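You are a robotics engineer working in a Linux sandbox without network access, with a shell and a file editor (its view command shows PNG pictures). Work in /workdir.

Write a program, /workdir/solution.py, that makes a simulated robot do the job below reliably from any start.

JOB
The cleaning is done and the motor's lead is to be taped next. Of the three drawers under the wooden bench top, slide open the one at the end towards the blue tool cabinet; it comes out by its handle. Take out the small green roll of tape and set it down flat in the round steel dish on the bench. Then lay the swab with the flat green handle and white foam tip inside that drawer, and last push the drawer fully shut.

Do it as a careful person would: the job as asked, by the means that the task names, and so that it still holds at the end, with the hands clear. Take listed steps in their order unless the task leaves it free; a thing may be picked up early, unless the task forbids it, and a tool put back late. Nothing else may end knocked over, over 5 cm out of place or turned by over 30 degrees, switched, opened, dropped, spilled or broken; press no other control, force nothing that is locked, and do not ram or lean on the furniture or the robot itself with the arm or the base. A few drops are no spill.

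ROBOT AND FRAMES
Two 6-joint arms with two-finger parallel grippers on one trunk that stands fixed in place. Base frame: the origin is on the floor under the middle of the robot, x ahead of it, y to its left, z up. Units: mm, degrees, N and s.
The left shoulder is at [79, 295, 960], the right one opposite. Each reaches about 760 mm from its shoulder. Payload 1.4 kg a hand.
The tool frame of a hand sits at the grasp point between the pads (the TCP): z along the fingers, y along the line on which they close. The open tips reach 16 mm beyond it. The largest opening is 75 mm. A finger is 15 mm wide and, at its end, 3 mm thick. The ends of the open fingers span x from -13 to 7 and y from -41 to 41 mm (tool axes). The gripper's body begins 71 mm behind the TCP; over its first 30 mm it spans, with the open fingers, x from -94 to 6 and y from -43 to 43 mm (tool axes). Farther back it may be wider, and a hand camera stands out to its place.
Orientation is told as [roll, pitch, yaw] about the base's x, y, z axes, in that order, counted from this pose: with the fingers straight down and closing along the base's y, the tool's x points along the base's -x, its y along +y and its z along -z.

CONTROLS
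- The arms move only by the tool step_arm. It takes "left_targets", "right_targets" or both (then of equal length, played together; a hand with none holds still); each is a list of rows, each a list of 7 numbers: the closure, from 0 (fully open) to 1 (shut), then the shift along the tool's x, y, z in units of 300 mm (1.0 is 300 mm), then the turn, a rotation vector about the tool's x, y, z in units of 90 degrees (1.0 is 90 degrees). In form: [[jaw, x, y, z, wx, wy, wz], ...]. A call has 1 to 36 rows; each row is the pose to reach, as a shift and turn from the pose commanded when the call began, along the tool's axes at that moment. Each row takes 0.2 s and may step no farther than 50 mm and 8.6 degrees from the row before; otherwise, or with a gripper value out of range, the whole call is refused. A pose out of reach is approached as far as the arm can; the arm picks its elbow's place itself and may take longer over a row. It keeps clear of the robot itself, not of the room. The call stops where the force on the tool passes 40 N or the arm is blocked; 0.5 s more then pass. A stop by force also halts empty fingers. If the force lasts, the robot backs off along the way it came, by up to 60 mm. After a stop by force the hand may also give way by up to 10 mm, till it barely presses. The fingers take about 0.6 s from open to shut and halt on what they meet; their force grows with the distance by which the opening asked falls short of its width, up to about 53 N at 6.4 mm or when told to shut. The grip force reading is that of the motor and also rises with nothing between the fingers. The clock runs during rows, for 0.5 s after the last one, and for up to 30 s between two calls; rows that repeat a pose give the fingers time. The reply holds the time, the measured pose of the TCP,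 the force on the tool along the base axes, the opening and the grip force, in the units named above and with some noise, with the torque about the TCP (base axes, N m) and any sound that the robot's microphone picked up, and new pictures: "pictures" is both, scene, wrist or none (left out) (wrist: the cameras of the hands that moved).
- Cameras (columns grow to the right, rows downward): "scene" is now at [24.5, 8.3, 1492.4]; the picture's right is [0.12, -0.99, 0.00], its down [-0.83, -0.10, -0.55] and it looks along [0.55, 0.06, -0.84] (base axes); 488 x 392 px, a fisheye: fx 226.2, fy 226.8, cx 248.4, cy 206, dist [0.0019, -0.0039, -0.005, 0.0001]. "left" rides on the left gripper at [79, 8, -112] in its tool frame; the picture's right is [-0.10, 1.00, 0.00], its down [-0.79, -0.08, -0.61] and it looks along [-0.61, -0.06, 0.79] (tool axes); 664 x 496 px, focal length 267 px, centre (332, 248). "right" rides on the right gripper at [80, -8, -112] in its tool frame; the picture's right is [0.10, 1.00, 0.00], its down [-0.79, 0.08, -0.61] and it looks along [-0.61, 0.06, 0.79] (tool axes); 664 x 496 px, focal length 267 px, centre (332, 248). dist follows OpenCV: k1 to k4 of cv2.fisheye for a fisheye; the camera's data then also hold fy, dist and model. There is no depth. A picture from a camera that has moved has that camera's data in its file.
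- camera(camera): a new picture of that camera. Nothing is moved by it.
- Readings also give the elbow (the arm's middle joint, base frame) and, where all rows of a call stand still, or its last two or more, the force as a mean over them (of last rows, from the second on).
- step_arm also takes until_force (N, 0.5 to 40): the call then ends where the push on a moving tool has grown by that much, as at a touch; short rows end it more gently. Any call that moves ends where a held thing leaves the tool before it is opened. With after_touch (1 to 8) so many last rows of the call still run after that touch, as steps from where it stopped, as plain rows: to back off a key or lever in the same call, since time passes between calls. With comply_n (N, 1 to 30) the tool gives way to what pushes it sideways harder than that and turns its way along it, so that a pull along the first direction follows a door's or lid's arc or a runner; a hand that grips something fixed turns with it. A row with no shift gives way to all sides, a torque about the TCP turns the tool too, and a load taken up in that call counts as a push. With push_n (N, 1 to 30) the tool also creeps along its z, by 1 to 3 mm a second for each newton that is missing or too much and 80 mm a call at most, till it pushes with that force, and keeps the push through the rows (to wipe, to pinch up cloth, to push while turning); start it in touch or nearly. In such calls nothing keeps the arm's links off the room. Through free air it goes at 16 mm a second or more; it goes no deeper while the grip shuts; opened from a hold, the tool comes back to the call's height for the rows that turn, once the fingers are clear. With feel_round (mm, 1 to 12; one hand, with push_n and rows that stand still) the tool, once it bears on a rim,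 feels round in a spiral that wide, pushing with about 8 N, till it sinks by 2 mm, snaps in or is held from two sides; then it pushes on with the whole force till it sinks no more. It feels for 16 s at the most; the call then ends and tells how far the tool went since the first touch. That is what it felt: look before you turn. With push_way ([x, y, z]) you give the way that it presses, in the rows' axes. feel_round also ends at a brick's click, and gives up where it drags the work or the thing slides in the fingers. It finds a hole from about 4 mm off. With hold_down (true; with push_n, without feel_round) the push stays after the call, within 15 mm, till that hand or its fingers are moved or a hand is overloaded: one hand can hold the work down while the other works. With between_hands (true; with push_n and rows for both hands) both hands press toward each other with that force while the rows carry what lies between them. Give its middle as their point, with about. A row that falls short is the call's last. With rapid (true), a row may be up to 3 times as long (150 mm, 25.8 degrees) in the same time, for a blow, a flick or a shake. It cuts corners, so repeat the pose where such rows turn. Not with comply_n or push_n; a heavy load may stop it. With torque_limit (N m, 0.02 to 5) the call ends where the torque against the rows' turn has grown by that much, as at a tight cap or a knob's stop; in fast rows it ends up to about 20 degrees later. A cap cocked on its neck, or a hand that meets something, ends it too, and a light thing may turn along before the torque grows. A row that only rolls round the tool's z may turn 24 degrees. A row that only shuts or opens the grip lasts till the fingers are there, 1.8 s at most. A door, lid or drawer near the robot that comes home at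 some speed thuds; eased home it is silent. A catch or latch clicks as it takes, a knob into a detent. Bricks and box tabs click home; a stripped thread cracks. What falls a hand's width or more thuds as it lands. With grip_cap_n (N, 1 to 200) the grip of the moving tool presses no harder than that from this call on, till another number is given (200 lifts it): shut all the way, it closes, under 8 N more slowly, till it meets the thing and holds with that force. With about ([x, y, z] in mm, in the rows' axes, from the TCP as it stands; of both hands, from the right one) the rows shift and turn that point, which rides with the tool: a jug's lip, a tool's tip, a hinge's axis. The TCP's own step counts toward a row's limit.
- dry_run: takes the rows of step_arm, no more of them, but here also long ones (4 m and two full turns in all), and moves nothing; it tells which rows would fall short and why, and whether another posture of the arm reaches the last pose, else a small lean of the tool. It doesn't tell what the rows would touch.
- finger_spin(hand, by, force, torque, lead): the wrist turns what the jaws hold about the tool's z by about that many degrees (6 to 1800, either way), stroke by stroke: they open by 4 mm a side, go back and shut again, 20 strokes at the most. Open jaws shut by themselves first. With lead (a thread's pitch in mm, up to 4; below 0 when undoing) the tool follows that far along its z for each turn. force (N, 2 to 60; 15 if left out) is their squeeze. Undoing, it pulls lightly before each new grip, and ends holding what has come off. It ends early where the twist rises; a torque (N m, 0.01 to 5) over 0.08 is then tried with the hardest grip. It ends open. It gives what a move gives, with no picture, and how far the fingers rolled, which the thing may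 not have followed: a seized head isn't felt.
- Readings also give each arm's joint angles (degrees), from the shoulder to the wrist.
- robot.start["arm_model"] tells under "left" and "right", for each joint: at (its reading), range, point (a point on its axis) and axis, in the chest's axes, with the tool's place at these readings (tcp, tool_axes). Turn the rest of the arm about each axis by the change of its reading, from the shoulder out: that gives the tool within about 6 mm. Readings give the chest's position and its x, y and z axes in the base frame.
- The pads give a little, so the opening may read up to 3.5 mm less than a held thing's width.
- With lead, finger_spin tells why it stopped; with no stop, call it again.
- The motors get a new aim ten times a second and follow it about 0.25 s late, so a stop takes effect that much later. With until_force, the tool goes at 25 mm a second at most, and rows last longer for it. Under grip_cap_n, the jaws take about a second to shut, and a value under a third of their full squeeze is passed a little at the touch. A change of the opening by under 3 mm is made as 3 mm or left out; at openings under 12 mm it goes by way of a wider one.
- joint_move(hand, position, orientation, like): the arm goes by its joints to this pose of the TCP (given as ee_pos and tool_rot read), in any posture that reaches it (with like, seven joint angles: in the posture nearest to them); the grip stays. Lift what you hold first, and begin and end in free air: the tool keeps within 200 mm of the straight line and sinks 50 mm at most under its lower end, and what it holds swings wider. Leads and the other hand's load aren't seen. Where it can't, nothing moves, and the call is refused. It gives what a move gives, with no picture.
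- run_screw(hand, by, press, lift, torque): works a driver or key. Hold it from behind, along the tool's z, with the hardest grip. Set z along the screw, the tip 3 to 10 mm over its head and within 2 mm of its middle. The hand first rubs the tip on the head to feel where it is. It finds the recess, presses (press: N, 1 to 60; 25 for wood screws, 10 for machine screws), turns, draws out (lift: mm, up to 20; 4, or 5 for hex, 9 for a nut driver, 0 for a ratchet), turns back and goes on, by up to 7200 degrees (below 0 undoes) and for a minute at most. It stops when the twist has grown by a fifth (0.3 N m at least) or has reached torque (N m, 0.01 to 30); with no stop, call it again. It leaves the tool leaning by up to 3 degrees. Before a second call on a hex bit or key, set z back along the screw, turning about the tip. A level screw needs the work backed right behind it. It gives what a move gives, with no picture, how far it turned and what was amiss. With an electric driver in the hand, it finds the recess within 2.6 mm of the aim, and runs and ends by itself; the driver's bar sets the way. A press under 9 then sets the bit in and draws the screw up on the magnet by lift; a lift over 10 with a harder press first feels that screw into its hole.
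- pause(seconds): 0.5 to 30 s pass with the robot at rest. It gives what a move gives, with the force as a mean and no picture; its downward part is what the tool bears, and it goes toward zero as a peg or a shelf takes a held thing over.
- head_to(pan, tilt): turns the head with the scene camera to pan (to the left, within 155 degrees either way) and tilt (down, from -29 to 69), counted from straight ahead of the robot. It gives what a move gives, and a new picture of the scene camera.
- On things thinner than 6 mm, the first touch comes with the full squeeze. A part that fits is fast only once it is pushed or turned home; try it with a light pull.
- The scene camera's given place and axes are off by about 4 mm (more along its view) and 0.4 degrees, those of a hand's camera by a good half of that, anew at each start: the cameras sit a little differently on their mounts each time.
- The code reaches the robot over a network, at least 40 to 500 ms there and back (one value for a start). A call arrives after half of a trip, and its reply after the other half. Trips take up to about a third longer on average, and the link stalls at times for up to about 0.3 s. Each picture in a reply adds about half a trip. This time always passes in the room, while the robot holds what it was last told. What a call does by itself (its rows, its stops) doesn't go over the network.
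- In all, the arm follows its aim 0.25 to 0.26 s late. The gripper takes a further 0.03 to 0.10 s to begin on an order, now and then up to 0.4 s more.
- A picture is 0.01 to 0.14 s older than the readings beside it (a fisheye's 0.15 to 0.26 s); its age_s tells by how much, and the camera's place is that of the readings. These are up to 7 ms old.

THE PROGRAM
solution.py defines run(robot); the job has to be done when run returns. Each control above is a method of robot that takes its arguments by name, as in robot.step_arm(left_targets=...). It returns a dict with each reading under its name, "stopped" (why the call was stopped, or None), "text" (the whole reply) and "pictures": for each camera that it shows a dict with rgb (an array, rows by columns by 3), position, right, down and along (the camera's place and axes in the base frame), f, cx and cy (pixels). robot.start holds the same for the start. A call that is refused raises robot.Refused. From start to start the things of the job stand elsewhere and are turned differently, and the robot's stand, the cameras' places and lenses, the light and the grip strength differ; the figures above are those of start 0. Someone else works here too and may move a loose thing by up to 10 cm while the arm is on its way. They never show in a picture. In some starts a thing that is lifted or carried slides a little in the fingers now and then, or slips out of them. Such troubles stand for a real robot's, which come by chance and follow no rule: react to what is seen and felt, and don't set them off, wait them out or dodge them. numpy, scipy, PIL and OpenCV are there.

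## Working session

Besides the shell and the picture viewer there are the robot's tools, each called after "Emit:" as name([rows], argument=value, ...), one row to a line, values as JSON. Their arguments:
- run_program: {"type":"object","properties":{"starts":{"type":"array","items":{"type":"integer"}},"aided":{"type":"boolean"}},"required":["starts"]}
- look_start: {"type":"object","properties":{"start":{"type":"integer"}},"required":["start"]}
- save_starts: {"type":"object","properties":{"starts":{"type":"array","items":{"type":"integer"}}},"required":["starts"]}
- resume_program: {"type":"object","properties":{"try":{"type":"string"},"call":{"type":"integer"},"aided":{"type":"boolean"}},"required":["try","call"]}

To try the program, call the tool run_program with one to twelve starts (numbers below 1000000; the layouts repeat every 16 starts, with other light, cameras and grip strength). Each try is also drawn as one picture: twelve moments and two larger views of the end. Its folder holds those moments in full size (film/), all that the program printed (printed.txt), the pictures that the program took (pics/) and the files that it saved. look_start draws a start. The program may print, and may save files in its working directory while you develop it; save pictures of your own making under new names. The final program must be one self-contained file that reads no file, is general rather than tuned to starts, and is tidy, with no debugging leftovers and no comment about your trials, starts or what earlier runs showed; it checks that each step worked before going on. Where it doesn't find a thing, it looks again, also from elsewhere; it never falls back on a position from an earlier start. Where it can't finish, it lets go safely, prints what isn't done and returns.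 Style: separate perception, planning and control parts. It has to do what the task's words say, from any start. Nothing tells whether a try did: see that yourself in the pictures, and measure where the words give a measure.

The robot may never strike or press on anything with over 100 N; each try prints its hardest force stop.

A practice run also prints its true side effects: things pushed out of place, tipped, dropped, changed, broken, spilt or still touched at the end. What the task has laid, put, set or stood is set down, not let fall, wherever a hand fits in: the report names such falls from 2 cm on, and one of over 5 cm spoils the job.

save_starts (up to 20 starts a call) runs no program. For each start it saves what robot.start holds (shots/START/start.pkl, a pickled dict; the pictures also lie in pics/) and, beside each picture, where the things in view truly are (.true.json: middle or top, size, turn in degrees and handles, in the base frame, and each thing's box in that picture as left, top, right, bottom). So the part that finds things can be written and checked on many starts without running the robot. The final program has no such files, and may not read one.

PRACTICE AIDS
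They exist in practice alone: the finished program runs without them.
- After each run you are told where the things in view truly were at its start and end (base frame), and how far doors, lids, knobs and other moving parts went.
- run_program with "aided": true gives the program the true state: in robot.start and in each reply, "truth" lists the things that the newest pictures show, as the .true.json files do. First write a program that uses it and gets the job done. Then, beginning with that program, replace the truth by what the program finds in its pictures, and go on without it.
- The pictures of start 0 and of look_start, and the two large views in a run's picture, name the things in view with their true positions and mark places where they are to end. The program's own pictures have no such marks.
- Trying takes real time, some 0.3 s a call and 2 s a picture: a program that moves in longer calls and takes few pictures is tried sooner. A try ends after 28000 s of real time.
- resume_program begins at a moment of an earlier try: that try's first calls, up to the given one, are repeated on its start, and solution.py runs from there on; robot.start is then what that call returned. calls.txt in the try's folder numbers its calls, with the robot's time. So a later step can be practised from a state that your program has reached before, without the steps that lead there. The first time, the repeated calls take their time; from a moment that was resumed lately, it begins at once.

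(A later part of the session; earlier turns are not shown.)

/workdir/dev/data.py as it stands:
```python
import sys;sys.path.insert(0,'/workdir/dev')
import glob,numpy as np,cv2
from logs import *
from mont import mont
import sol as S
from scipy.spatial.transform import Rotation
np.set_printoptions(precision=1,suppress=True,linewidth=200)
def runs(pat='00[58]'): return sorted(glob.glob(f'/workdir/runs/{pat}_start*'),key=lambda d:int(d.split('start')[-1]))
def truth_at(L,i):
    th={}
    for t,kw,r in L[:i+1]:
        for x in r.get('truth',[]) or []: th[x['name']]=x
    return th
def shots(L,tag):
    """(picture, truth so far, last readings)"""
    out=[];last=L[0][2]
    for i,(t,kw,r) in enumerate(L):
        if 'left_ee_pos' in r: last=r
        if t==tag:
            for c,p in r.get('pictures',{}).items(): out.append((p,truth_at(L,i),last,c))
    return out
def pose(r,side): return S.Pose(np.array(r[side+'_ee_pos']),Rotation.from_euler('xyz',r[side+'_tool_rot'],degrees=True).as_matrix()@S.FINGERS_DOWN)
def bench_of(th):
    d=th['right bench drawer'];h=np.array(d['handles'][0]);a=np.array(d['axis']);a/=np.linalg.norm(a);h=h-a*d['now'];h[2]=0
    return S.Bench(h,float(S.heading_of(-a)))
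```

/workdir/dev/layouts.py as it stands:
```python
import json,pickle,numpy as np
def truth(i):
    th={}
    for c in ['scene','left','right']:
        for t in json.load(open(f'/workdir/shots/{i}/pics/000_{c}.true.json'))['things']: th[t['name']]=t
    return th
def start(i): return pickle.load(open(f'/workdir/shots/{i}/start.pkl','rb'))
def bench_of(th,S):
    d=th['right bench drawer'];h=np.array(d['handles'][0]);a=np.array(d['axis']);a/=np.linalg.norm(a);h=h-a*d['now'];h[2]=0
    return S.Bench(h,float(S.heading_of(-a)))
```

```bash
cd /workdir && sed -n 360,700p src/20_perception.py
```

```text
    """Things on a level surface: the distance to them at each place, and their height."""
    top_view: TopView
    covered: np.ndarray
    height: float

    @cached_property
    def distances(self):
        if not self.covered.any():
            return np.full(self.covered.shape, 1000.0)
        return self.top_view.step * (ndimage.distance_transform_edt(~self.covered)
                                     - ndimage.distance_transform_edt(self.covered))

    def distance(self, points):
        nearest, beyond = self.top_view.look_up(self.distances, points)
        sideways = np.where(beyond > self.top_view.step, np.hypot(np.maximum(nearest, 0), beyond), nearest)
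        return column_distance(sideways, points[..., 2] - self.height)

    def is_in_sight(self, points, radius):
        """Whether the surface was seen all round these points."""
        top = self.top_view
        return top.look_up(top.step * ndimage.distance_transform_edt(top.seen), points)[0] > radius

    def without(self, points, reach):
        """Leaves out the patch around these points of a thing."""
        cleared = np.min([radial_distance(self.top_view.points, point) for point in points], 0) < reach
        return replace(self, covered=ndimage.binary_opening(self.covered & ~cleared))


def tidy(mask):
    return ndimage.binary_fill_holes(ndimage.binary_closing(
        np.pad(ndimage.binary_opening(mask), 3), iterations=2))[3:-3, 3:-3]


def bench_clutter(views, bench):
    """Whatever on the bench top does not look like the wood around it."""
    top = bench_top_view(views, bench, 5.0)
    wood = np.nan_to_num(woodenness(top)) > 0.5
    weight = ndimage.gaussian_filter(np.float32(wood), 15.0)[..., None] + 1e-6
    usual = ndimage.gaussian_filter(np.where(wood[..., None], top.colours, 0), (15.0, 15.0, 0)) / weight
    odd = (np.abs(top.colours - usual) / [0.5, 0.2, 0.13]).max(-1) > 1
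    left, right = bench.span
    inside = (top.v > BENCH_EDGE + 14) & (top.u > left + 14) & (top.u < right - 14)
    return Clutter(top, tidy(odd & inside), BENCH_TOP + BENCH_CLUTTER_HEIGHT)


def drawer_clutter(views, bench, opened):
    """What is darker than the drawer's floor or of another colour; a blue roll of masking tape is low."""
    top = drawer_top_view(views, bench, opened, 8.0)
    front = top.v[0, 0]
    inside = (np.abs(top.u) < DRAWER_INNER_HALF - 35) & (top.v > front + 25)
    middle = inside & top.seen & (top.v < front + 170)
    if not middle.any():
        return ()
    change = cv2.blur(top.colours, (3, 3)) - np.median(top.colours[middle], 0)
    dark = change[..., LIGHT] < -0.55
    odd = inside & (dark | (np.abs(change[..., WARMTH]) > 0.24) | (np.abs(change[..., GREEN]) > 0.075))
    blue = (change[..., WARMTH] < -0.12) & (change[..., GREEN] < -0.03) & ~dark
    merit, middle = top.peak(top.mean_under(blue, annulus(42, 54), 54))
    roll = radial_distance(top.points, middle) < (78.0 if merit > 0.5 else 0.0)
    return (Clutter(top, tidy(odd & roll), DRAWER_FLOOR + ROLL_HEIGHT),
            Clutter(top, ndimage.binary_opening(tidy(odd & ~roll), iterations=3), DRAWER_FLOOR + DRAWER_CLUTTER_HEIGHT))


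# ======================================================================================
# Perception: close looks, from a hand's camera
# ======================================================================================
# An outline is a set of points of a thing, their outward directions in the picture, and
# a rule that tells how much a pixel looks like that part of the thing. The poses found
# are where the hand has to be read to meet the thing, whatever the arm's own errors.

FREEDOMS, DROOP_LEVER = 9, 260.0


def outward(pixels):
    """Unit normals of a closed line of pixels."""
    normals = unit((np.roll(pixels, -1, 0) - np.roll(pixels, 1, 0))[:, ::-1] * [1, -1] + 1e-9)
    return normals * np.sign(np.sum(normals * (pixels - pixels.mean(0))))


def silhouette(view, pose, solid, count):
    """Points on the outline of a convex body, closer together where it bends."""
    pixels = view.project(pose.place(solid))
    corners = cv2.convexHull(np.float32(pixels), returnPoints=False)[:, 0]
    corners = np.append(corners, corners[0])
    edges = np.diff(pixels[corners], axis=0)
    lengths = np.linalg.norm(edges, axis=1)
    weights = np.append(0, np.cumsum(lengths * np.where(lengths < 0.1 * lengths.sum(), 3.0, 1.0)))
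    marks = np.linspace(0, weights[-1], count, endpoint=False)
    points = np.stack([np.interp(marks, weights, axis) for axis in solid[corners].T], 1)
    normals = unit(edges[np.searchsorted(weights, marks, "right") - 1, ::-1] * [1, -1] + 1e-9)
    return points, normals * np.sign(np.sum(normals * view.project(pose.place(points))
                                            - normals * pixels.mean(0)))


def straight_edge(view, pose, middle, half, outside, count):
    points = middle + np.outer(np.linspace(-1, 1, count + 2)[1:-1], half)
    start, end, beyond = view.project(pose.place([points[0], points[-1], points[0] + outside]))
    normal = unit((end - start)[::-1] * [1, -1] + 1e-9)
    return points, np.tile(normal * np.sign(normal @ (beyond - start)), (count, 1))


def colours_across(view, pixels, normals):
    """The colours just inside and just outside an edge."""
    return view.sample(pixels - 1.5 * normals), view.sample(pixels + 1.5 * normals)


def greenness(colours):
    """By how much green outdoes both red and blue, which holds even in a glare."""
    return colours[..., GREEN] - np.abs(colours[..., WARMTH]) / 2


def tape_outline(view, pose):
    """Both edges of the green top face, and the foot and sides of the wall."""
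    rings = [circle(TAPE_RADIUS, TAPE_HEIGHT / 2), circle(TAPE_CORE, TAPE_HEIGHT / 2, 24)]
    wall, wall_normals = silhouette(view, pose, TAPE_SOLID, 48)
    low = wall[:, 2] < TAPE_HEIGHT / 2 - 1
    normals = np.vstack([sign * outward(view.project(pose.place(ring)))
                         for ring, sign in zip(rings, (1, -1))] + [wall_normals[low]])

    def likeness(pixels):
        inner, outer = colours_across(view, pixels, normals)
        darker_wall = (inner - outer)[..., LIGHT] * ramp(outer[..., GREEN], 0.02, 0.12)
        step = np.maximum(greenness(inner) - greenness(outer), 0.5 * darker_wall)
        return soft(step, 0.15) * ramp(inner[..., GREEN], 0.02, 0.1)
    return np.vstack(rings + [wall[low]]), normals, likeness


def swab_outline(view, pose):
    """The green handle and the white foam tip, as far as the nearer does not hide the other."""
    points, normals = map(np.vstack, zip(silhouette(view, pose, SWAB_HANDLE_SOLID, 80),
                                         silhouette(view, pose, SWAB_FOAM_SOLID, 40)))
    pixels, is_foam = view.project(pose.place(points)), np.arange(len(points)) >= 80
    near = is_foam == ((view.position - pose.position) @ pose.axes[:, 0] > SWAB_NECK)
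    shows = near | (((pixels[:, None] - pixels[near]) * normals[near]).sum(-1).max(1) > 1.0)
    points, normals, is_foam = points[shows], normals[shows], is_foam[shows]

    def likeness(pixels):
        inner, outer = colours_across(view, pixels, normals)
        step = inner - outer
        whiter = np.maximum(soft(-step[..., WARMTH], 0.1), soft(-step[..., GREEN], 0.1))
        foam = (0.65 * whiter + 0.35 * soft(step[..., LIGHT], 0.2)) * ramp(inner[..., GREEN], 0.2, 0.1)
        return np.where(is_foam, foam, soft(greenness(inner) - greenness(outer), 0.12))
    return points, normals, likeness


def dish_outline(view, pose):
    """The rim, inside which the steel is greyer than the wood around the dish."""
    rim = circle(DISH_RADIUS, DISH_HEIGHT, 72)
    normals = outward(view.project(pose.place(rim)))
    rings = np.vstack([circle(size * DISH_RADIUS) for size in (1.5, 2.0, 2.5)])
    around = view.sample(view.project(pose.place(rings)))[:, WARMTH]
    wood = np.nanpercentile(around, 70) if np.isfinite(around).any() else np.nan

    def likeness(pixels):
        inner, outer = colours_across(view, pixels, normals)
        step = inner - outer
        return ((0.75 * soft(-step[..., WARMTH], 0.1) + 0.35 * soft(np.abs(step[..., LIGHT]), 0.2))
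                * ramp(wood - inner[..., WARMTH], 0.03, 0.15))
    return rim, normals, likeness


def front_outline(view, pose):
    """The steel bar, the white label and the lower edge of the drawer's dark blue front."""
    across, _, up = np.eye(3)
    flank = HANDLE_RADIUS * unit(np.cross(across, (view.position - pose.position) @ pose.axes))
    label, (half_width, half_height) = np.array([0.0, DRAWER_FRONT, LABEL_Z - HANDLE_Z]), LABEL_HALF
    edges = [([0.0, DRAWER_FRONT, FRONT_LOW - HANDLE_Z], 110.0 * across, up, 20)]
    for sign in (-1, 1):
        edges += [(sign * flank, 52.0 * across, sign * flank, 14),
                  (label + sign * half_height * up, half_width * across, sign * up, 14),
                  (label + sign * half_width * across, half_height * up, sign * across, 8)]
    points, normals = map(np.vstack, zip(*(straight_edge(view, pose, *edge) for edge in edges)))

    def likeness(pixels):
        inner, outer = colours_across(view, pixels, normals)
        step = inner - outer
        return 0.7 * soft(step[..., LIGHT], 0.3) + 0.5 * soft(step[..., WARMTH], 0.15)
    return points, normals, likeness


def rough_matches(view, outline, pose_of, reach):
    """The best of the outlines of some likely poses, each tried at shifts across the picture."""
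    guess = pose_of(np.zeros(FREEDOMS))
    pixel = max((guess.position - view.position) @ view.axes[:, 2], 80.0) / view.focal[0]
    steps = 3.0 * np.arange(-int(reach / pixel / 3), int(reach / pixel / 3) + 1)
    shifts = np.stack(np.meshgrid(steps, steps), -1).reshape(-1, 2)
    remoteness = np.linalg.norm(shifts, axis=1) * pixel / reach
    shifts, remoteness = shifts[remoteness <= 1], remoteness[remoteness <= 1]
    matches = []
    for values in np.random.default_rng(0).normal(size=(48, FREEDOMS)) * np.linspace(0, 1, 48)[:, None]**0.25:
        pose = pose_of(values)
        points, _, likeness = outline(view, pose)
        pixels = (view.project(pose.place(points)) - view.project(pose.position)
                  + view.project(guess.position) + shifts[:, None])
        score = np.nan_to_num(likeness(pixels)).mean(1) - 0.04 * remoteness**2
        matches.append((score.max(), values, points, pixels[score.argmax()]))
    return [optimize.least_squares(
        lambda tried: np.append(0.3 * (view.project(pose_of(tried).place(points)) - pixels), tried),
        values, max_nfev=5).x for _, values, points, pixels in sorted(matches, key=lambda match: -match[0])[:4]]


def refine_match(view, outline, pose_of, values):
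    """Draws an outline to the edges near it: its merit, the share that agrees, and the values."""
    for span in (8.0, 5.0, 3.5, 2.5):
        points, normals, likeness = outline(view, pose_of(values))
        pixels = view.project(pose_of(values).place(points))
        offsets = np.arange(-span, span + 0.1, 0.25)
        scores = likeness(pixels + offsets[:, None, None] * normals)
        seen = np.isfinite(scores).all(0)
        scores = np.nan_to_num(scores) - 0.03 * (offsets[:, None] / span)**2
        found = pixels + offsets[scores.argmax(0), None] * normals
        good = seen & (scores.max(0) > 0.3)
        if good.sum() < 10:
            return -1.0, 0.0, values

        def misses(tried):
            return ((view.project(pose_of(tried).place(points)) - found) * normals).sum(1)

        values = optimize.least_squares(
            lambda tried: np.append(0.4 * span * np.arctan(misses(tried)[good] / (0.5 * span)), tried),
            values, max_nfev=10).x
    agrees = good & (np.abs(misses(values)) < 1.5)
    count = max(seen.sum(), 0.4 * len(seen))
    return scores.max(0)[agrees].sum() / count - 0.004 * values @ values, agrees.sum() / count, values


def fit_outline(view, outline, pose_of, reach, least_share=0.5):
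    """The values that fit the picture, or None; pose_of makes a pose of values of unit spread."""
    merit, agreeing, values = max((refine_match(view, outline, pose_of, values)
                                   for values in rough_matches(view, outline, pose_of, reach)),
                                  key=lambda match: match[0])
    dbg("   fit", outline.__name__, merit, agreeing, values)
    return values if agreeing > least_share else None


@dataclass(frozen=True)
class Sighting:
    """Where a thing lies for one hand, and the turn by which that hand is read askew."""
    pose: Pose
    skew: np.ndarray = field(default_factory=lambda: np.eye(3))

    def as_seen_from(self, tool):
        return Pose(tool.position + self.skew @ (self.pose.position - tool.position), self.skew @ self.pose.axes)


def sight(view, tool, outline, expected, doubt=1.0, spin=0.0, lean=0.0):
    """A new sighting of a thing near an expected one, or None.

    The hand droops about a point behind it. The thing may lie aside, spun or leaning."""
    guess = expected.as_seen_from(tool)
    pivot = tool.position - DROOP_LEVER * tool.axes[:, 2] * [1, 1, 0]

    def droop(values):
        return rotation_matrix(doubt * 3.5 * values[:3])

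    def pose_of(values):
        moved = guess.position + doubt * values[3:6] * [12.0, 12.0, 4.0 + 0.5 * lean]
        return Pose(pivot + droop(values) @ (moved - pivot),
                    droop(values) @ guess.axes @ rotation_matrix(doubt * values[6:] * [lean, lean, spin]))

    values = fit_outline(view, outline, pose_of, 45.0 * doubt, 0.5 + 0.01 * lean)
    if values is None:
        return None
    found, skew = pose_of(values), droop(values) @ expected.skew
    return Sighting(Pose(tool.position + skew.T @ (found.position - tool.position), skew.T @ found.axes), skew)


def sight_held(view, tool, outline, hold):
    """How a thing sits between the pads, which let it slide and turn only along them, or None."""
    def pose_of(values):
        return Pose(tool.place(hold.position * [1, 0, 1] + values[:3] * [5.0, 1.2, 5.0]),
                    tool.axes @ rotation_matrix(values[3:6] * [2.5, 8.0, 2.5]) @ hold.axes)

    values = fit_outline(view, outline, pose_of, 14.0)
    return None if values is None else pose_of(values).relative_to(tool)


def search_dish(view, tool, expected):
    """Looks for the dish at its expected place and then in a ring around it."""
    for shift in (np.zeros(3), *circle(75.0, count=7)):
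        seen = sight(view, tool, dish_outline, replace(expected, pose=expected.pose.shifted(shift)))
        seen = seen and sight(view, tool, dish_outline, seen, doubt=0.4)
        if seen and -20.0 < seen.pose.position[2] - BENCH_TOP < 50.0:
            return seen
    return None


def tape_in_dish(view, tool, expected):
    """Whether the tape lies flat on the floor of the dish; None if the picture does not tell."""
    dish = sight(view, tool, dish_outline, expected, doubt=0.5)
    if dish is None:
        return None
    middle = replace(dish, pose=dish.pose.shifted((DISH_FLOOR + TAPE_HEIGHT / 2) * UP))
    tape = sight(view, tool, tape_outline, middle, doubt=0.8, lean=8.0)
    if tape is None:
        return None
    lying = tape.as_seen_from(tool).relative_to(dish.as_seen_from(tool))
    dbg("   LYING", lying.position, np.degrees(np.arccos(lying.axes[2, 2])))
    return bool(np.hypot(*lying.position[:2]) < DISH_RADIUS - TAPE_RADIUS
                and lying.axes[2, 2] > np.cos(np.radians(12.0)))


# ======================================================================================
# Perception: the two loose things
# ======================================================================================

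@dataclass(frozen=True, eq=False)
class Thing:
    name: str
    match: Callable          # finds it in a top view
    least_match: float
    seen_at: float           # height at which it shows in a top view
    outline: Callable        # finds it close up
    spin: float              # doubt about its heading
    marks: np.ndarray        # points of it that a hand's camera should see
    balls: np.ndarray        # what it fills
    rest: float              # height of its origin as it lies
    width: float             # between the pads
    opening: float           # of the fingers that come for it
    gripped_at: np.ndarray   # its origin in the tool frame
    least_tilt: float        # of the tool that holds it
    most_slant: float        # of itself when it is set down
    is_round: bool

    @property
    def headroom(self):
        """The rise of the tool at which the fingertips are clear of it."""
        return 2 * self.rest + 15.0


TAPE = Thing(
    "tape", tape_match, 0.55, 15.0, tape_outline, 0.0, circle(TAPE_RADIUS, TAPE_HEIGHT / 2, 10),
    np.vstack([np.c_[circle(TAPE_RADIUS - 5, z, 12), np.full(12, 5.0)] for z in (-4.5, 4.5)]),
    TAPE_HEIGHT / 2, 2 * TAPE_RADIUS, FULL_OPENING, np.array([-2.0, 0.0, 9.0]), -30.0, 30.0, True)
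SWAB = Thing(
    "swab", swab_match, 0.75, 7.0, swab_outline, 5.0,
    np.outer(np.linspace(-50, 50, 5), [1, 0, 0]) + 4 * UP,
    np.array([(x, y, 0.0, 6.0) for x in np.linspace(6 - SWAB_HALF, SWAB_HALF - 6, 9) for y in (-4, 4)]),
    6.0, SWAB_WIDTH, 36.0, np.array([0.0, 0.0, 11.0]), -20.0, 10.0, False)
```

```bash
cd /workdir && cat dev/sim.py dev/show.sh dev/build.sh dev/harness.py; dev/show.sh 017_start89 | cut -c1-220 | head -150
```

```text
from data import *
from layouts import truth
from dataclasses import replace
import time,pickle
HEAD=pickle.load(open('/workdir/shots/0/start.pkl','rb'))['pictures']['scene']
def head_axes(pan,tilt):
    R=S.turn('z',pan)@S.turn('y',tilt);return dict(along=R[:,0],right=-R[:,1],down=-R[:,2])
def fake(b,us,vs,z,discs,height):
    top=S.TopView([],b,us,vs,z);m=np.zeros(top.u.shape,bool)
    for c,r in discs: m|=S.radial_distance(top.points,c)<r
    view=S.scene_view(dict(HEAD,**head_axes(S.heading_of(b.to_base([-50.,60,0])),55)),np.zeros(3),S.PARKED);top=S.TopView([view],b,us,vs,z)
    return S.Clutter(top,m,height)
def tape_uv():
    out={}
    for d in runs():
        L=log(d);th=truth_at(L,len(L))
        if 'insulating tape' in th:
            b=bench_of(th);out[int(d.split('start')[-1])%16]=b.to_bench(th['insulating tape']['centre'])+[0,th['right bench drawer']['now'],0]
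    return out
try: UV=pickle.load(open('/workdir/dev/uv.pkl','rb'))
except Exception: UV=tape_uv();pickle.dump(UV,open('/workdir/dev/uv.pkl','wb'))
def desc(st):
    q,room=S.solve_postures(st.side,st.tool.position,st.tool.axes)
    return f"{st.side[0]} t{st.tilt:.0f} r{S.radial_distance(st.place,S.SHOULDER[st.side]):.0f} z{st.tool.position[2]:.0f} roll{q[0,5]:.0f} room{room[0]:.0f} hov{st.hover[2]:.0f}/{st.peek[2]:.0f}"
def worlds(b,opened,dish,other):
    cb=fake(b,b.span,(20,560),805,[(b.to_base([u,313,0]),14) for u in range(-440,-320,10)]+[(b.to_base([100,500,0]),115)]+other,832)
    cd=fake(b,(-196,196),(54-opened,60),675,[(b.to_base([-102,138-opened,0]),60)],696)
    ce=fake(b,(-196,196),(54-opened,60),675,[(b.to_base([99,257-opened,0]),62),(b.to_base([-71,278-opened,0]),45)],730)
    return S.World(S.PARKED,b,opened,(cb,cd,ce),dish)
def trial(b,tape,dish,swab,oiler,travels=(310,290,270,250,230),verbose=True):
    g=S.plan_opening(S.World(S.PARKED,b));opened=g.travel-6;out=f"{g.side[0]}{g.travel}"
    for thing,P in ((S.TAPE,S.Pose(b.to_base(tape-[0,opened,0]),np.eye(3))),(S.SWAB,swab)):
        other=oiler+([(swab.place([x,0,0]),12) for x in range(-60,61,10)] if thing is S.TAPE else [])
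        W=worlds(b,opened,dish,other);t0=time.time()
        I=S.Itinerary(W,thing)
        out+=f"\n    {thing.name}:"
        for k in range(4):
            try: take=I.taking(P);put=I.setting(take.side,take.tilt)
            except S.Setback as e: out+=f" FAIL take {S.taking_stations(W,thing,P).cost.min():.0f} goal {I.ends[0][0].cost.min():.0f}";break
            T=S.taking_stations(W,thing,P)
            out+=f" [{desc(take)} > {desc(put)}] c{T.cheapest(I.costs_in_hand()[:,None])[0]:.0f}"
            if put.is_goal: break
            P=S.Pose(put.place,S.turn('z',S.heading_of(put.tool.axes[:,1])-90))
        out+=f" (g{I.ends[0][0].cost.min():.0f}) {time.time()-t0:.0f}s"
    return out
def layout(i):
    th=truth(i);b=bench_of(th);dish=np.array(th['steel parts dish']['centre'])*[1,1,0]+[0,0,800]
    sw=S.Pose(np.array(th['foam swab']['centre'])*[1,1,0]+[0,0,806],S.turn('z',th['foam swab']['yaw']))
    o=th.get('felt oiler');oil=[(np.array(o['centre'])+x*S.direction(o['yaw']),11) for x in range(-65,66,10)] if o else []
    return b,UV.get(i,np.array([140,110,677.])),dish,sw,oil
if __name__=='__main__':
    for i in map(int,sys.argv[1:]): print(i,trial(*layout(i)),flush=True)
#!/bin/bash
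# usage: show.sh run [from] [to]   (truth lines only where they change)
f=/workdir/runs/$1/dbg.txt
awk -v a=${2:-0} -v b=${3:-9999} '/^#/{n=substr($1,2)+0} /^     T/{k=$2 $3; if($2=="drawer")k="d"; if(last[k]==$0)next; last[k]=$0} n>=a&&n<=b' $f | sed "s/{'grip_cap_n': 30.0}/CAP/; s/(the readings are from.*//; s/joint_move.*/joint_move/; s/, / /g; s/insulating //; s/steel parts //; s/foam //" | cut -c1-200
#!/bin/bash
cd /workdir; cat src/*.py dev/spy.py dev/harness.py > solution.py; (cat src/*.py; echo; echo 'def dbg(*a): pass'; echo 'PARKED={s:parked(s) for s in SIDES}') > dev/sol.py

_run=run
def run(robot):
    import traceback
    np.set_printoptions(precision=1,suppress=True,linewidth=220)
    spy=Spy(robot)
    oi=Setback.__init__
    def init(s,*a): dbg('SETBACK',*a);print(f'setback #{spy.n}:',*a);oi(s,*a)
    Setback.__init__=init
    spy.joints=[];osend=Arm.send
    def send(a,poses,**kw):
        q0,c0=a.posture,posture_for(a.side,a.command);r=osend(a,poses,**kw)
        spy.joints.append((spy.n,a.side,q0,c0,a.posture,posture_for(a.side,a.command),r,a.opening_asked,len(poses)));return r
    Arm.send=send
    try: _run(spy)
    except Exception: dbg(traceback.format_exc());print(traceback.format_exc()[-600:])
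    finally: spy.save();_pickle.dump(spy.joints,open('joints.pkl','wb'));dbg('CPU',_time.process_time())
#1 t=6.3 l n=28 p=[-124.9 520.6 1001.9] F=[-1.1 2.4 1.7] o=75.1 g=0.1   
     T drawer 0.0
     T swab [525.0 237.0 806.0] 153.0 1
#2 joint_move
#3 t=12.3 r n=23 p=[-119.6 -516.5 1006.2] F=[2.4 2.6 -1.5] o=75.1 g=0.0   
#4 joint_move
#5 head_to {'pan': 0.0 'tilt': 45.0} 
     T dish [725.0 167.0 813.0] 41.0 0
#6 head_to {'pan': 75.0 'tilt': 45.0} 
#7 head_to {'pan': -75.0 'tilt': 45.0} 
DECOYS [array([471.5 674.2 809.5])]
#8 t=29.5 r n=34 p=[661.5 -123.8 755.2] F=[-8.5 -1.4 4.5] o=75.1 g=0.1   
#9 t=30.5 r n=2 p=[653.2 -120.2 737.3] F=[0.6 -0.4 3.0] o=75.1 g=0.1   
#10 camera {'camera': 'right'} 
   fit front_outline 0.92 0.99 [-0.2  0.3  0.2 -1.1 -0.1  0.7  0.   0.  -0.2]
HANDLE [-10.3  -9.7  -1.7] [-0.5  1.   0.5]
#11 t=34.2 r n=2 p=[664.5 -105.5 726.0] F=[-5.7 -1.5 2.7] o=43.9 g=0.0   
#12 t=35.0 r n=1 p=[661.2 -108.0 720.7] F=[4.6 0.7 -0.7] o=43.9 g=0.1   
#13 t=36.0 r n=2 p=[678.2 -96.1 715.7] F=[-9.2 -1.4 5.0] o=43.9 g=0.0   
#14 t=36.7 r n=1 p=[674.8 -100.2 710.4] F=[4.2 0.3 0.5] o=43.9 g=0.0   
#15 t=39.3 r n=10 p=[692.5 -85.8 702.4] F=[-8.8 -2.6 4.4] o=43.9 g=0.0 {'until_force': 16.0}  
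#16 t=42.0 r n=3 p=[693.7 -84.8 702.7] F=[-6.7 -2.4 3.6] o=9.5 g=30.4 CAP  
#17 t=44.2 r n=8 p=[618.9 -164.7 702.2] F=[7.2 2.5 -5.4] o=9.5 g=30.6   
     T drawer 107.5
#18 t=46.4 r n=8 p=[542.6 -241.1 701.0] F=[5.3 0.9 -5.8] o=9.5 g=30.4   
     T drawer 214.1
#19 t=48.4 r n=7 p=[476.4 -307.8 700.6] F=[5.3 2.1 -7.0] o=9.5 g=30.4   
     T drawer 306.8
#20 t=49.1 r n=1 p=[476.3 -306.5 699.7] F=[-0.6 0.3 0.2] o=9.5 g=30.3   
     T drawer 306.9
#21 t=50.5 r n=3 p=[476.2 -307.3 700.0] F=[0.6 0.7 -1.0] o=43.6 g=0.0 CAP  
#22 t=51.9 r n=4 p=[446.1 -328.1 724.7] F=[2.6 -0.3 -4.4] o=43.6 g=0.0   
#23 t=59.1 r n=30 p=[-119.8 -517.8 1003.4] F=[3.9 3.5 -2.9] o=43.6 g=0.1   
#24 head_to {'pan': -0.9974052121678464 'tilt': 55.0} 
     T tape [593.0 -228.0 677.0] -137.0 0
LOCATED tape [ 604.6 -225.1  677. ] 0.0 [736.1 168.7 800. ]
TAKE right t30.0 h-30 [ 599.2 -222.   684.4] hov[ 0.  0. 70.] peek34 goal=False q=[ 11.4  69.5  66.4  20.7 -19.3  37.3]
#25 t=74.6 r n=32 p=[606.4 -221.2 772.6] F=[-7.6 -1.5 1.8] o=74.5 g=0.1   
#26 camera {'camera': 'right'} 
   fit tape_outline 0.76 0.95 [-0.3 -0.2 -0.4 -1.1 -0.1 -0.3  0.   0.   0. ]
SEEN tape [ 589.9 -229.4  678. ] -0.0 [-0.9 -0.6 -1.5]
#27 t=78.0 r n=2 p=[585.1 -224.9 754.1] F=[8.7 2.1 -2.0] o=74.5 g=0.1   
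#28 t=79.3 r n=4 p=[584.9 -227.7 719.3] F=[-0.8 0.3 1.1] o=74.5 g=0.0   
#29 camera {'camera': 'right'} 
   fit tape_outline 0.77 0.94 [-0.2  0.2  0.   0.1 -0.  -0.2  0.   0.  -0. ]
SEEN tape [ 590.7 -229.4  677.3] 0.0 [-1.4 -0.2 -1.5]
#30 t=82.0 r n=2 p=[589.1 -223.8 700.4] F=[-10.1 -2.8 3.4] o=74.5 g=0.0   
#31 t=82.9 r n=2 p=[590.2 -226.8 697.9] F=[5.4 2.1 0.8] o=74.5 g=0.0   
#32 t=83.7 r n=1 p=[584.1 -225.9 688.7] F=[-6.9 -1.5 2.6] o=74.5 g=0.1   
#33 t=84.7 r n=2 p=[591.3 -226.3 685.2] F=[-0.4 0.7 0.3] o=74.5 g=0.1   
#34 t=85.6 r n=2 p=[590.8 -223.9 684.4] F=[-0.7 -0.2 3.3] o=74.5 g=0.0   
     T drawer 306.8
#35 t=86.6 r n=2 p=[590.8 -226.2 683.6] F=[0.5 1.3 6.6] o=74.5 g=0.1   
OFFSET -1.1 [ 1.9 -2.9  6.2]
#36 t=88.4 r n=3 p=[591.3 -226.6 683.6] F=[0.3 0.8 6.7] o=59.4 g=26.4 CAP  
     T drawer 306.4
#37 t=90.0 r n=5 p=[577.6 -228.8 713.0] F=[9.4 2.4 -3.9] o=59.4 g=26.6   
     T tape [578.0 -229.0 705.0] -136.0 3
#38 t=91.4 r n=4 p=[587.4 -224.7 756.6] F=[-1.7 -0.7 -3.3] o=59.4 g=26.1   
     T tape [588.0 -227.0 748.0] -137.0 1
PUT right t50.0 h45 [579.9 123.1 815. ] hov[-13.3 -13.3  70. ] peek34 goal=False q=[38.1 69.7 45.  15.5  5.3 -4.4]
#39 t=100.8 r n=13 p=[576.3 110.9 914.0] F=[-3.0 -2.9 -0.3] o=59.4 g=26.1   
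     T tape [579.0 111.0 905.0] -60.0 19
#40 t=102.3 r n=4 p=[581.7 129.1 861.9] F=[-12.1 -10.4 -0.2] o=59.4 g=26.3   
     T tape [585.0 128.0 852.0] -59.0 18
#41 t=103.7 r n=4 p=[584.6 126.7 834.8] F=[8.2 5.4 -0.2] o=59.4 g=26.2   
     T tape [586.0 128.0 824.0] -59.0 17
#42 t=104.6 r n=1 p=[584.9 127.2 830.6] F=[9.5 7.3 -0.7] o=59.4 g=26.5   
     T tape [586.0 128.0 820.0] -59.0 18
#43 t=105.4 r n=1 p=[584.9 126.7 829.6] F=[0.1 1.6 0.8] o=59.4 g=26.9   
     T tape [586.0 128.0 819.0] -59.0 18
#44 t=106.5 r n=3 p=[589.1 131.6 828.5] F=[5.3 3.3 2.6] o=59.4 g=27.0   
     T tape [591.0 132.0 819.0] -59.0 20
LOWERED 4.94
#45 t=107.5 r n=2 p=[589.4 132.9 829.9] F=[5.7 4.8 -0.2] o=59.4 g=26.7   
     T tape [592.0 133.0 819.0] -59.0 20
#46 t=109.3 r n=3 p=[589.4 132.9 829.7] F=[0.7 -0.6 0.1] o=73.4 g=0.0 CAP  
     T tape [589.0 130.0 809.0] -60.0 0
#47 t=110.9 r n=4 p=[581.8 129.9 868.5] F=[-11.6 -8.3 -0.3] o=73.4 g=0.0   
#48 t=112.2 r n=4 p=[578.4 111.1 912.3] F=[8.7 7.5 0.5] o=73.4 g=0.1   
#49 t=121.8 r n=32 p=[40.4 -603.3 1005.1] F=[1.4 4.2 -3.0] o=73.4 g=0.1   
#50 t=123.6 r n=6 p=[-119.0 -518.4 1003.4] F=[4.0 3.1 -2.5] o=73.4 g=0.0   
#51 head_to {'pan': -0.9974052121678464 'tilt': 55.0} 
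LOCATED tape [599.7 134.5 809.5] 0.0 [736.9 168.2 800. ]
TAKE left t45.0 h0 [591.9 134.5 815.6] hov[-17.3   0.   70. ] peek34 goal=False q=[-20.4  45.1  89.1   2.6  14.3 -14.7]
#52 t=132.8 l n=34 p=[579.8 133.7 906.0] F=[-0.3 0.0 2.1] o=75.1 g=0.2   
#53 camera {'camera': 'left'} 
   fit tape_outline 0.73 0.93 [ 0.3 -0.9 -0.4 -1.3 -0.4  0.3  0.   0.   0. ]
SEEN tape [584.6 125.8 820.7] -0.0 [ 1.  -3.  -1.3]
#54 t=136.0 l n=2 p=[557.3 124.6 895.6] F=[5.7 -2.3 -0.5] o=75.1 g=0.1   
#55 t=137.4 l n=4 p=[579.1 124.6 864.5] F=[-4.3 1.4 0.5] o=75.1 g=0.1   
#56 t=138.2 l n=1 p=[578.8 124.6 863.5] F=[-2.8 0.6 0.2] o=75.1 g=0.1   
#57 t=139.0 l n=1 p=[573.9 126.4 858.3] F=[-2.2 0.4 0.4] o=75.1 g=0.0   
#58 t=140.0 l n=2 p=[581.7 123.9 866.9] F=[-8.8 2.3 0.4] o=75.1 g=0.0   
#59 camera {'camera': 'left'} 
   fit tape_outline 0.73 0.92 [ 0.1 -0.1  0.   0.4  0.2 -0.2  0.   0.   0. ]
SEEN tape [587.2 127.3 821.1] 0.0 [ 1.2 -3.3 -1.3]
#60 t=143.3 l n=4 p=[580.0 129.7 839.7] F=[-4.8 0.5 2.9] o=75.1 g=0.0   
#61 t=144.3 l n=2 p=[579.5 126.4 833.8] F=[0.4 -0.8 4.0] o=75.1 g=0.0   
#62 t=145.1 l n=1 p=[579.2 128.8 826.1] F=[0.5 0.3 2.2] o=75.1 g=0.1   
#63 t=145.8 l n=1 p=[579.0 125.6 825.2] F=[-3.8 2.2 5.3] o=75.1 g=0.1   
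#64 t=146.8 l n=2 p=[580.0 127.9 823.8] F=[-8.0 0.6 12.2] o=75.1 g=0.1   
OFFSET -3.42 [-3.2 -0.7  7. ]
#65 t=147.8 l n=2 p=[579.7 127.5 826.3] F=[1.3 -0.9 1.0] o=75.1 g=0.1   
#66 t=149.5 l n=3 p=[580.2 127.6 826.4] F=[-0.1 -0.1 0.2] o=61.0 g=26.2 CAP  
     T tape [589.0 134.0 810.0] -60.0 0
#67 t=150.9 l n=4 p=[581.1 125.8 862.8] F=[1.4 -0.3 -2.5] o=61.0 g=26.4   
     T tape [590.0 132.0 845.0] -60.0 1
#68 t=152.1 l n=3 p=[559.7 126.4 895.7] F=[2.8 -0.6 -0.6] o=61.0 g=26.9   
     T tape [569.0 134.0 878.0] -60.0 1
PUT left t50.0 h0 [728.7 168.2 817. ] hov[-18.8   0.   70. ] peek66 goal=True q=[-13.   76.6  30.7  23.5   9.9  -8.5]
#69 t=154.6 l n=9 p=[711.5 164.2 901.3] F=[-15.1 3.8 -2.8] o=61.0 g=25.5   
     T tape [717.0 168.0 877.0] -59.0 2
#70 camera {'camera': 'left'} 
     T tape [717.0 168.0 878.0] -59.0 2
   fit tape_outline 0.52 0.73 [ 1.5  0.5  0.2 -0.4  1.   0.5  0.   0.   0. ]
   fit dish_outline 0.82 0.99 [ 0.4 -1.3 -0.1 -1.3 -0.1  0.7  0.   0.   0. ]
   fit dish_outline 0.83 0.99 [-0.  0.  0.  0.  0.  0.  0.  0. -0.]
DISH (array([4.2 0.6 7.9]) array([1.4 2.1 0. ])) (array([722.  165.  819.1]) array([ 1.2 -4.6 -0.5]))
#71 t=158.7 l n=2 p=[716.5 163.2 872.5] F=[7.4 -1.6 0.1] o=61.0 g=26.0   
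     T tape [725.0 170.0 852.0] -60.0 4
#72 t=159.6 l n=1 p=[718.1 167.5 882.4] F=[17.1 -4.7 -0.4] o=61.0 g=26.5   
     T tape [727.0 170.0 862.0] -60.0 5
#73 t=160.5 l n=2 p=[721.2 162.0 887.5] F=[-9.2 2.3 0.8] o=61.0 g=25.9   
     T tape [731.0 168.0 869.0] -60.0 6
#74 t=161.5 l n=2 p=[714.6 163.0 870.5] F=[5.0 -0.5 1.7] o=61.0 g=26.0   
     T tape [724.0 170.0 852.0] -60.0 4
#75 camera {'camera': 'left'} 
   fit tape_outline 0.56 0.8 [-0.2  0.4  0.1  0.3 -0.1 -0.4  0.   0.   0. ]
   fit dish_outline 0.78 0.96 [ 0.1  0.4 -0.1 -0.2 -0.1 -0.4  0.   0.   0. ]
   fit dish_outline 0.79 0.96 [-0.  -0.  -0.   0.   0.  -0.1  0.   0.   0. ]
DISH (array([3.1 0.5 8.5]) array([ 2.  -0.3 -0.6])) (array([718.7 162.3 812.6]) array([ 1.6 -3.2 -0.9]))
#76 t=167.0 l n=3 p=[712.7 161.0 845.8] F=[1.6 -0.3 0.6] o=61.0 g=26.4   
     T tape [722.0 168.0 828.0] -60.0 3
#77 t=168.1 l n=2 p=[712.6 163.9 835.5] F=[-13.5 2.4 1.1] o=61.0 g=26.4   
     T tape [721.0 168.0 818.0] -61.0 3
#78 t=168.8 l n=1 p=[715.1 160.2 834.0] F=[8.1 -1.2 0.8] o=61.0 g=26.6   
     T tape [725.0 168.0 816.0] -60.0 4
     T dish [726.0 167.0 813.0] 41.0 0
#79 t=169.8 l n=2 p=[720.6 161.9 833.9] F=[4.3 -2.1 3.9] o=61.0 g=25.9   
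     T tape [730.0 166.0 817.0] -60.0 6
LOWERED 0.62
#80 t=170.8 l n=2 p=[720.4 160.4 835.9] F=[8.1 -2.4 0.1] o=61.0 g=26.3   
#81 t=172.1 l n=3 p=[720.6 161.3 835.5] F=[0.5 -0.1 -0.7] o=73.1 g=0.2 CAP  
     T tape [731.0 166.0 813.0] -60.0 0
#82 t=173.5 l n=4 p=[716.3 162.9 874.0] F=[7.5 -2.6 -2.2] o=73.1 g=0.0   
     T tape [730.0 166.0 813.0] -60.0 0
#83 t=174.7 l n=3 p=[691.8 162.9 899.2] F=[8.6 -0.8 -1.6] o=73.1 g=0.1   
#84 camera {'camera': 'left'} 
   fit dish_outline 0.81 0.97 [-0.1 -0.2 -0.  -0.1 -0.   0.1  0.   0.  -0. ]
```

```bash
cd /workdir && dev/show.sh 017_start89 85 | grep -E "LOCATED|TAKE|PUT|SETBACK|SEEN|T swab" | cut -c1-200 | head -50; echo; dev/show.sh 017_start87 | grep -E "LOCATED|TAKE|PUT|SETBACK|SEEN|T tape|T drawer|OFFSET|HANDLE" | cut -c1-200 | head -60
```

```text
LOCATED swab [536.7 241.7 806. ] 150.43 [737.4 168.7 800. ]
TAKE left t5.0 h-30 [535.9 242.1 817. ] hov[-1.9  1.1 70. ] peek27 goal=False q=[-8.2 60.6 49.8 64.9 -1.8 21.3]
SEEN swab [528.  241.  813.5] 148.99 [-3.4 -1.8 -0.9]
SEEN swab [522.8 238.9 809.4] 149.4 [-0.8 -2.8 -0.9]
SEEN swab [525.2 234.3 813.1] 149.41 [ 0.6 -5.1 -1. ]
SEEN swab [525.3 236.2 813.1] 149.36 [ 0.1 -4.1 -0.9]
     T swab [523.0 234.0 806.0] 152.0 1
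     T swab [530.0 238.0 840.0] 153.0 2
     T swab [527.0 238.0 884.0] 153.0 2
PUT left t5.0 h15 [487.2 414.3 817. ] hov[-2.1 -0.6 70. ] peek27 goal=False q=[15.  50.1 69.6 55.3  0.  -0. ]
     T swab [485.0 404.0 887.0] -162.0 2
     T swab [481.0 406.0 848.0] -162.0 2
     T swab [479.0 407.0 824.0] -162.0 2
     T swab [481.0 406.0 815.0] -162.0 2
     T swab [479.0 406.0 807.0] -162.0 2
     T swab [480.0 406.0 807.0] -162.0 2
     T swab [480.0 406.0 806.0] -162.0 1
LOCATED swab [492.  414.3 806. ] -159.57 [737.4 168.8 800. ]
TAKE left t0.0 h20 [492.  414.3 817. ] hov[ 0.  0. 70.] peek27 goal=False q=[15.3 57.4 56.6 66.   0.  -5.1]
SEEN swab [476.9 409.7 812.9] -164.0 [ 0.7 -2.1 -2.2]
SEEN swab [476.8 407.7 809.5] -163.9 [ 4.1 -1.8 -2.1]
     T swab [480.0 406.0 807.0] -162.0 4
     T swab [482.0 406.0 838.0] -161.0 4
     T swab [482.0 407.0 880.0] -162.0 4
PUT left t0.0 h45 [521.6 192.1 817. ] hov[ 0.  0. 70.] peek27 goal=False q=[ -8.9  60.1  51.6  68.4   0.  -53.9]
     T swab [532.0 203.0 890.0] -131.0 1
     T swab [525.0 200.0 833.0] -131.0 5
     T swab [523.0 200.0 813.0] -131.0 5
     T swab [527.0 199.0 808.0] -131.0 4
     T swab [529.0 198.0 808.0] -131.0 4
     T swab [529.0 198.0 806.0] -131.0 2
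     T swab [529.0 198.0 807.0] -131.0 2
     T swab [529.0 198.0 806.0] -130.0 1
LOCATED swab [542.  205.4 806. ] -129.57 [737.4 168.8 800. ]
TAKE left t5.0 h50 [541.4 204.7 817. ] hov[-1.4 -1.6 70. ] peek27 goal=False q=[ -8.3  61.1  48.8  67.5   4.3 -58.6]
SEEN swab [520.2 197.2 815.9] -133.33 [-2.8 -5.8 -1.5]
SEEN swab [524.1 193.4 812.7] -132.8 [ 0.  -2.9 -1.5]
SEEN swab [525.6 189.2 812.9] -132.98 [ 2.1 -0.1 -1.7]
     T swab [536.0 192.0 806.0] -130.0 1
     T swab [535.0 196.0 849.0] -130.0 1
     T swab [529.0 193.0 884.0] -131.0 2
PUT left t5.0 h15 [487.2 414.3 817. ] hov[-2.1 -0.6 70. ] peek27 goal=False q=[15.  50.1 69.6 55.3  0.  -0. ]
     T swab [492.0 411.0 890.0] -161.0 3
     T swab [490.0 411.0 838.0] -161.0 5
     T swab [490.0 411.0 818.0] -161.0 5
     T swab [490.0 411.0 810.0] -161.0 5
     T swab [490.0 411.0 806.0] -161.0 1
LOCATED swab [504.2 420.1 806. ] -159.57 [737.2 168.7 800. ]
TAKE left t5.0 h20 [503.3 419.8 817. ] hov[-2.  -0.7 70. ] peek27 goal=False q=[15.4 54.6 61.2 59.2  0.4 -5. ]
SEEN swab [485.8 415.6 812.4] -163.61 [ 0.6 -3.  -1.9]

     T drawer 0.0
HANDLE [ 7.5 -4.4 -1.7] [-2.4  0.6 -0.9]
     T drawer 95.5
     T drawer 195.5
     T drawer 288.8
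     T drawer 289.3
     T tape [640.0 -144.0 677.0] -43.0 0
LOCATED tape [ 638.4 -133.9  677. ] 0.0 [690.6 361.9 800. ]
TAKE right t35.0 h-30 [ 632.5 -130.5  684.1] hov[ 0.  0. 90.] peek34 goal=False q=[ 20.9  86.7  31.4  38.1 -26.4  45.2]
SEEN tape [ 633.5 -151.   661. ] -0.0 [-1.   5.9 -2.6]
     T drawer 291.2
     T tape [638.0 -145.0 677.0] -43.0 0
     T drawer 291.9
     T drawer 292.6
     T tape [637.0 -146.0 677.0] -43.0 0
     T drawer 293.3
     T drawer 293.4
SEEN tape [ 638.4 -150.5  671.8] -0.0 [-0.4  3.8 -2.7]
     T drawer 294.5
     T tape [636.0 -147.0 677.0] -43.0 0
     T drawer 294.7
SEEN tape [ 637.9 -151.2  672.3] -0.0 [ 0.1  3.8 -2.8]
     T drawer 295.0
     T drawer 296.0
     T tape [635.0 -148.0 678.0] -43.0 0
     T drawer 296.9
     T tape [636.0 -148.0 677.0] -42.0 0
     T drawer 297.0
     T tape [635.0 -148.0 677.0] -42.0 0
OFFSET 17.71 [13.8 -6.9 20.3]
SETBACK the fingers came down beside the tape
     T drawer 300.2
     T tape [633.0 -150.0 677.0] -42.0 0
     T drawer 300.3
LOCATED tape [ 632.9 -141.4  677. ] 0.0 [691.9 362.4 800. ]
SETBACK no arm can bring the tape to its place
LOCATED tape [ 633.  -141.3  677. ] 0.0 [691.9 362.4 800. ]
SETBACK no arm can bring the tape to its place
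LOCATED tape [ 633.  -141.1  677. ] 0.0 [691.8 362.4 800. ]
SETBACK no arm can bring the tape to its place
LOCATED tape [ 633.4 -141.7  677. ] 0.0 [691.7 362.5 800. ]
SETBACK no arm can bring the tape to its place
LOCATED tape [ 634.2 -141.5  677. ] 0.0 [692.6 361.9 800. ]
SETBACK no arm can bring the tape to its place
LOCATED tape [ 633.6 -141.6  677. ] 0.0 [691.8 362.3 800. ]
TAKE right t25.0 h15 [ 628.1 -143.1  684.6] hov[  0.   0. 110.] peek110 goal=False q=[15.5 85.2 32.7 37.2 -0.2  0.4]
SETBACK the tape is not where it was
LOCATED tape [ 633.7 -141.7  677. ] 0.0 [691.8 362.  800. ]
TAKE right t25.0 h15 [ 628.2 -143.1  684.6] hov[  0.   0. 110.] peek110 goal=False q=[15.5 85.2 32.6 37.2 -0.2  0.4]
SETBACK the tape is not where it was
LOCATED tape [ 633.2 -141.2  677. ] 0.0 [692.  361.5 800. ]
SETBACK no arm can bring the tape to its place
LOCATED tape [ 634.  -141.2  677. ] 0.0 [692.1 362.2 800. ]
TAKE right t25.0 h15 [ 628.5 -142.7  684.6] hov[  0.   0. 110.] peek106 goal=False q=[15.5 85.5 32.  37.5 -0.2  0.4]
SETBACK the tape is not where it was
LOCATED tape [ 633.3 -141.3  677. ] 0.0 [692.1 362.1 800. ]
SETBACK no arm can bring the tape to its place
LOCATED tape [ 633.4 -141.6  677. ] 0.0 [691.4 362.1 800. ]
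SETBACK no arm can bring the tape to its place
SETBACK no arm can bring the tape to its place
```

```bash
cd /workdir/dev && (OMP_NUM_THREADS=1 python sim.py 0 1 2 3 4 5 6 7 > /tmp/simA.txt & OMP_NUM_THREADS=1 python sim.py 8 9 10 11 12 13 14 15 > /tmp/simB.txt; wait); cat /tmp/simA.txt /tmp/simB.txt
```

```text
0 l310.0
    tape: [l t30 r582 z684 roll9 room39 hov70/34 > l t40 r633 z818 roll4 room26 hov70/70] c14 (g9) 1s
    swab: [l t30 r405 z817 roll53 room122 hov70/27 > l t30 r593 z684 roll9 room27 hov70/27] c8 (g3) 3s
1 l310.0
    tape: [l t20 r268 z685 roll-76 room69 hov70/34 > l t50 r689 z817 roll-4 room9 hov70/66] c40 (g22) 6s
    swab: [l t5 r468 z817 roll-39 room41 hov70/27 > l t5 r289 z684 roll1 room97 hov70/27] c4 (g1) 4s
2 l290.0
    tape: [l t35 r416 z684 roll97 room39 hov70/34 > l t50 r688 z817 roll1 room11 hov70/66] c27 (g11) 1s
    swab: [r t15 r520 z817 roll-26 room25 hov70/27 > r t15 r519 z685 roll31 room36 hov70/27] c6 (g2) 4s
3 r310.0
    tape: [l t40 r651 z684 roll-1 room9 hov70/34 > l t35 r599 z819 roll-5 room39 hov70/70] c25 (g7) 1s
    swab: [l t35 r376 z817 roll61 room109 hov70/27 > l t35 r621 z684 roll15 room17 hov70/27] c13 (g2) 4s
4 l310.0
    tape: [l t35 r604 z684 roll-5 room38 hov70/34 > l t55 r698 z821 roll-0 room17 hov70/58] c40 (g28) 7s
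    swab: [l t50 r654 z815 roll-25 room22 hov70/27 > l t45 r623 z683 roll35 room22 hov70/27] c27 (g3) 2s
5 l310.0
    tape: [r t25 r464 z685 roll-103 room26 hov130/34 > r t40 r628 z818 roll-0 room31 hov70/70] c40 (g9) 7s
    swab: [r t15 r423 z817 roll-34 room96 hov70/27 > r t15 r533 z685 roll43 room18 hov70/27] c6 (g1) 3s
6 l310.0
    tape: [l t-5 r480 z686 roll-63 room28 hov70/34 > l t0 r358 z820 roll5 room73 hov110/110] c7 (g3) 2s
    swab: [l t5 r316 z817 roll25 room97 hov70/27 > l t5 r476 z684 roll40 room42 hov70/27] c4 (g2) 2s
7 l310.0
    tape: [r t-25 r588 z686 roll-112 room4 hov90/34 > r t-15 r537 z686 roll-102 room25 hov110/34] c88 [l t35 r622 z684 roll21 room12 hov110/34 > l t40 r635 z818 roll-9 room22 hov70/70] c22 (g11) 6s
    swab: [l t20 r527 z817 roll-44 room31 hov70/27 > l t20 r525 z685 roll35 room47 hov110/27] c42 (g9) 6s
8 l270.0
    tape: [r t0 r404 z686 roll53 room106 hov70/34 > r t-5 r514 z819 roll-101 room28 hov70/34] c66 [r t50 r514 z815 roll-28 room113 hov70/34 > r t60 r722 z833 roll-4 room7 hov70/42] c48 (g41) 9s
    swab: [r t0 r469 z817 roll-78 room48 hov70/27 > r t0 r455 z684 roll-4 room36 hov70/27] c4 (g1) 3s
9 r310.0
    tape: [r t30 r540 z684 roll37 room63 hov70/34 > r t50 r670 z815 roll-4 room28 hov70/34] c53 [l t45 r542 z816 roll-3 room136 hov70/34 > l t50 r678 z817 roll15 room11 hov70/66] c26 (g21) 7s
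    swab: [l t5 r469 z817 roll18 room36 hov70/27 > l t5 r463 z817 roll-55 room50 hov70/27] c41 [r t45 r668 z816 roll2 room12 hov70/27 > r t40 r563 z684 roll45 room56 hov70/27] c24 (g3) 9s
10 l310.0
    tape: [l t45 r665 z683 roll-5 room11 hov70/34 > l t50 r682 z817 roll13 room9 hov70/66] c32 (g22) 1s
    swab: [l t40 r558 z816 roll66 room22 hov70/27 > l t35 r608 z684 roll8 room32 hov70/27] c18 (g3) 3s
11 l290.0
    tape: [r t-5 r415 z686 roll33 room67 hov110/110 > r t0 r443 z818 roll4 room41 hov70/34] c42 [r t45 r443 z816 roll4 room91 hov70/34 > r t45 r648 z818 roll-1 room31 hov70/70] c15 (g10) 7s
    swab: [r t40 r634 z816 roll-18 room17 hov70/27 > r t35 r534 z684 roll28 room94 hov70/27] c23 (g2) 3s
12 l290.0
    tape: [r t20 r503 z685 roll-96 room28 hov70/34 > r t40 r640 z818 roll-1 room19 hov70/70] c23 (g9) 1s
    swab: [r t25 r505 z817 roll-20 room83 hov70/27 > r t25 r571 z685 roll35 room17 hov70/27] c11 (g1) 3s
13 l310.0
    tape: [r t25 r464 z685 roll-103 room26 hov130/34 > r t30 r595 z819 roll2 room21 hov70/70] c34 (g6) 5s
    swab: [r t5 r431 z817 roll-51 room66 hov70/27 > r t5 r494 z684 roll16 room20 hov70/27] c7 (g1) 3s
14 l290.0
    tape: [r t25 r454 z685 roll-84 room63 hov70/34 > r t45 r671 z818 roll-2 room9 hov70/70] c37 (g15) 4s
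    swab: [r t10 r509 z817 roll-26 room17 hov70/27 > r t10 r505 z685 roll4 room31 hov70/27] c5 (g2) 3s
15 l310.0
    tape: [l t-30 r301 z686 roll-59 room114 hov110/34 > l t-30 r567 z818 roll107 room18 hov70/34] c78 [r t50 r419 z815 roll23 room78 hov70/34 > r t60 r714 z833 roll0 room16 hov70/42] c48 (g41) 9s
    swab: [r t20 r531 z817 roll-36 room30 hov70/27 > r t20 r474 z685 roll39 room95 hov70/27] c7 (g2) 3s
```

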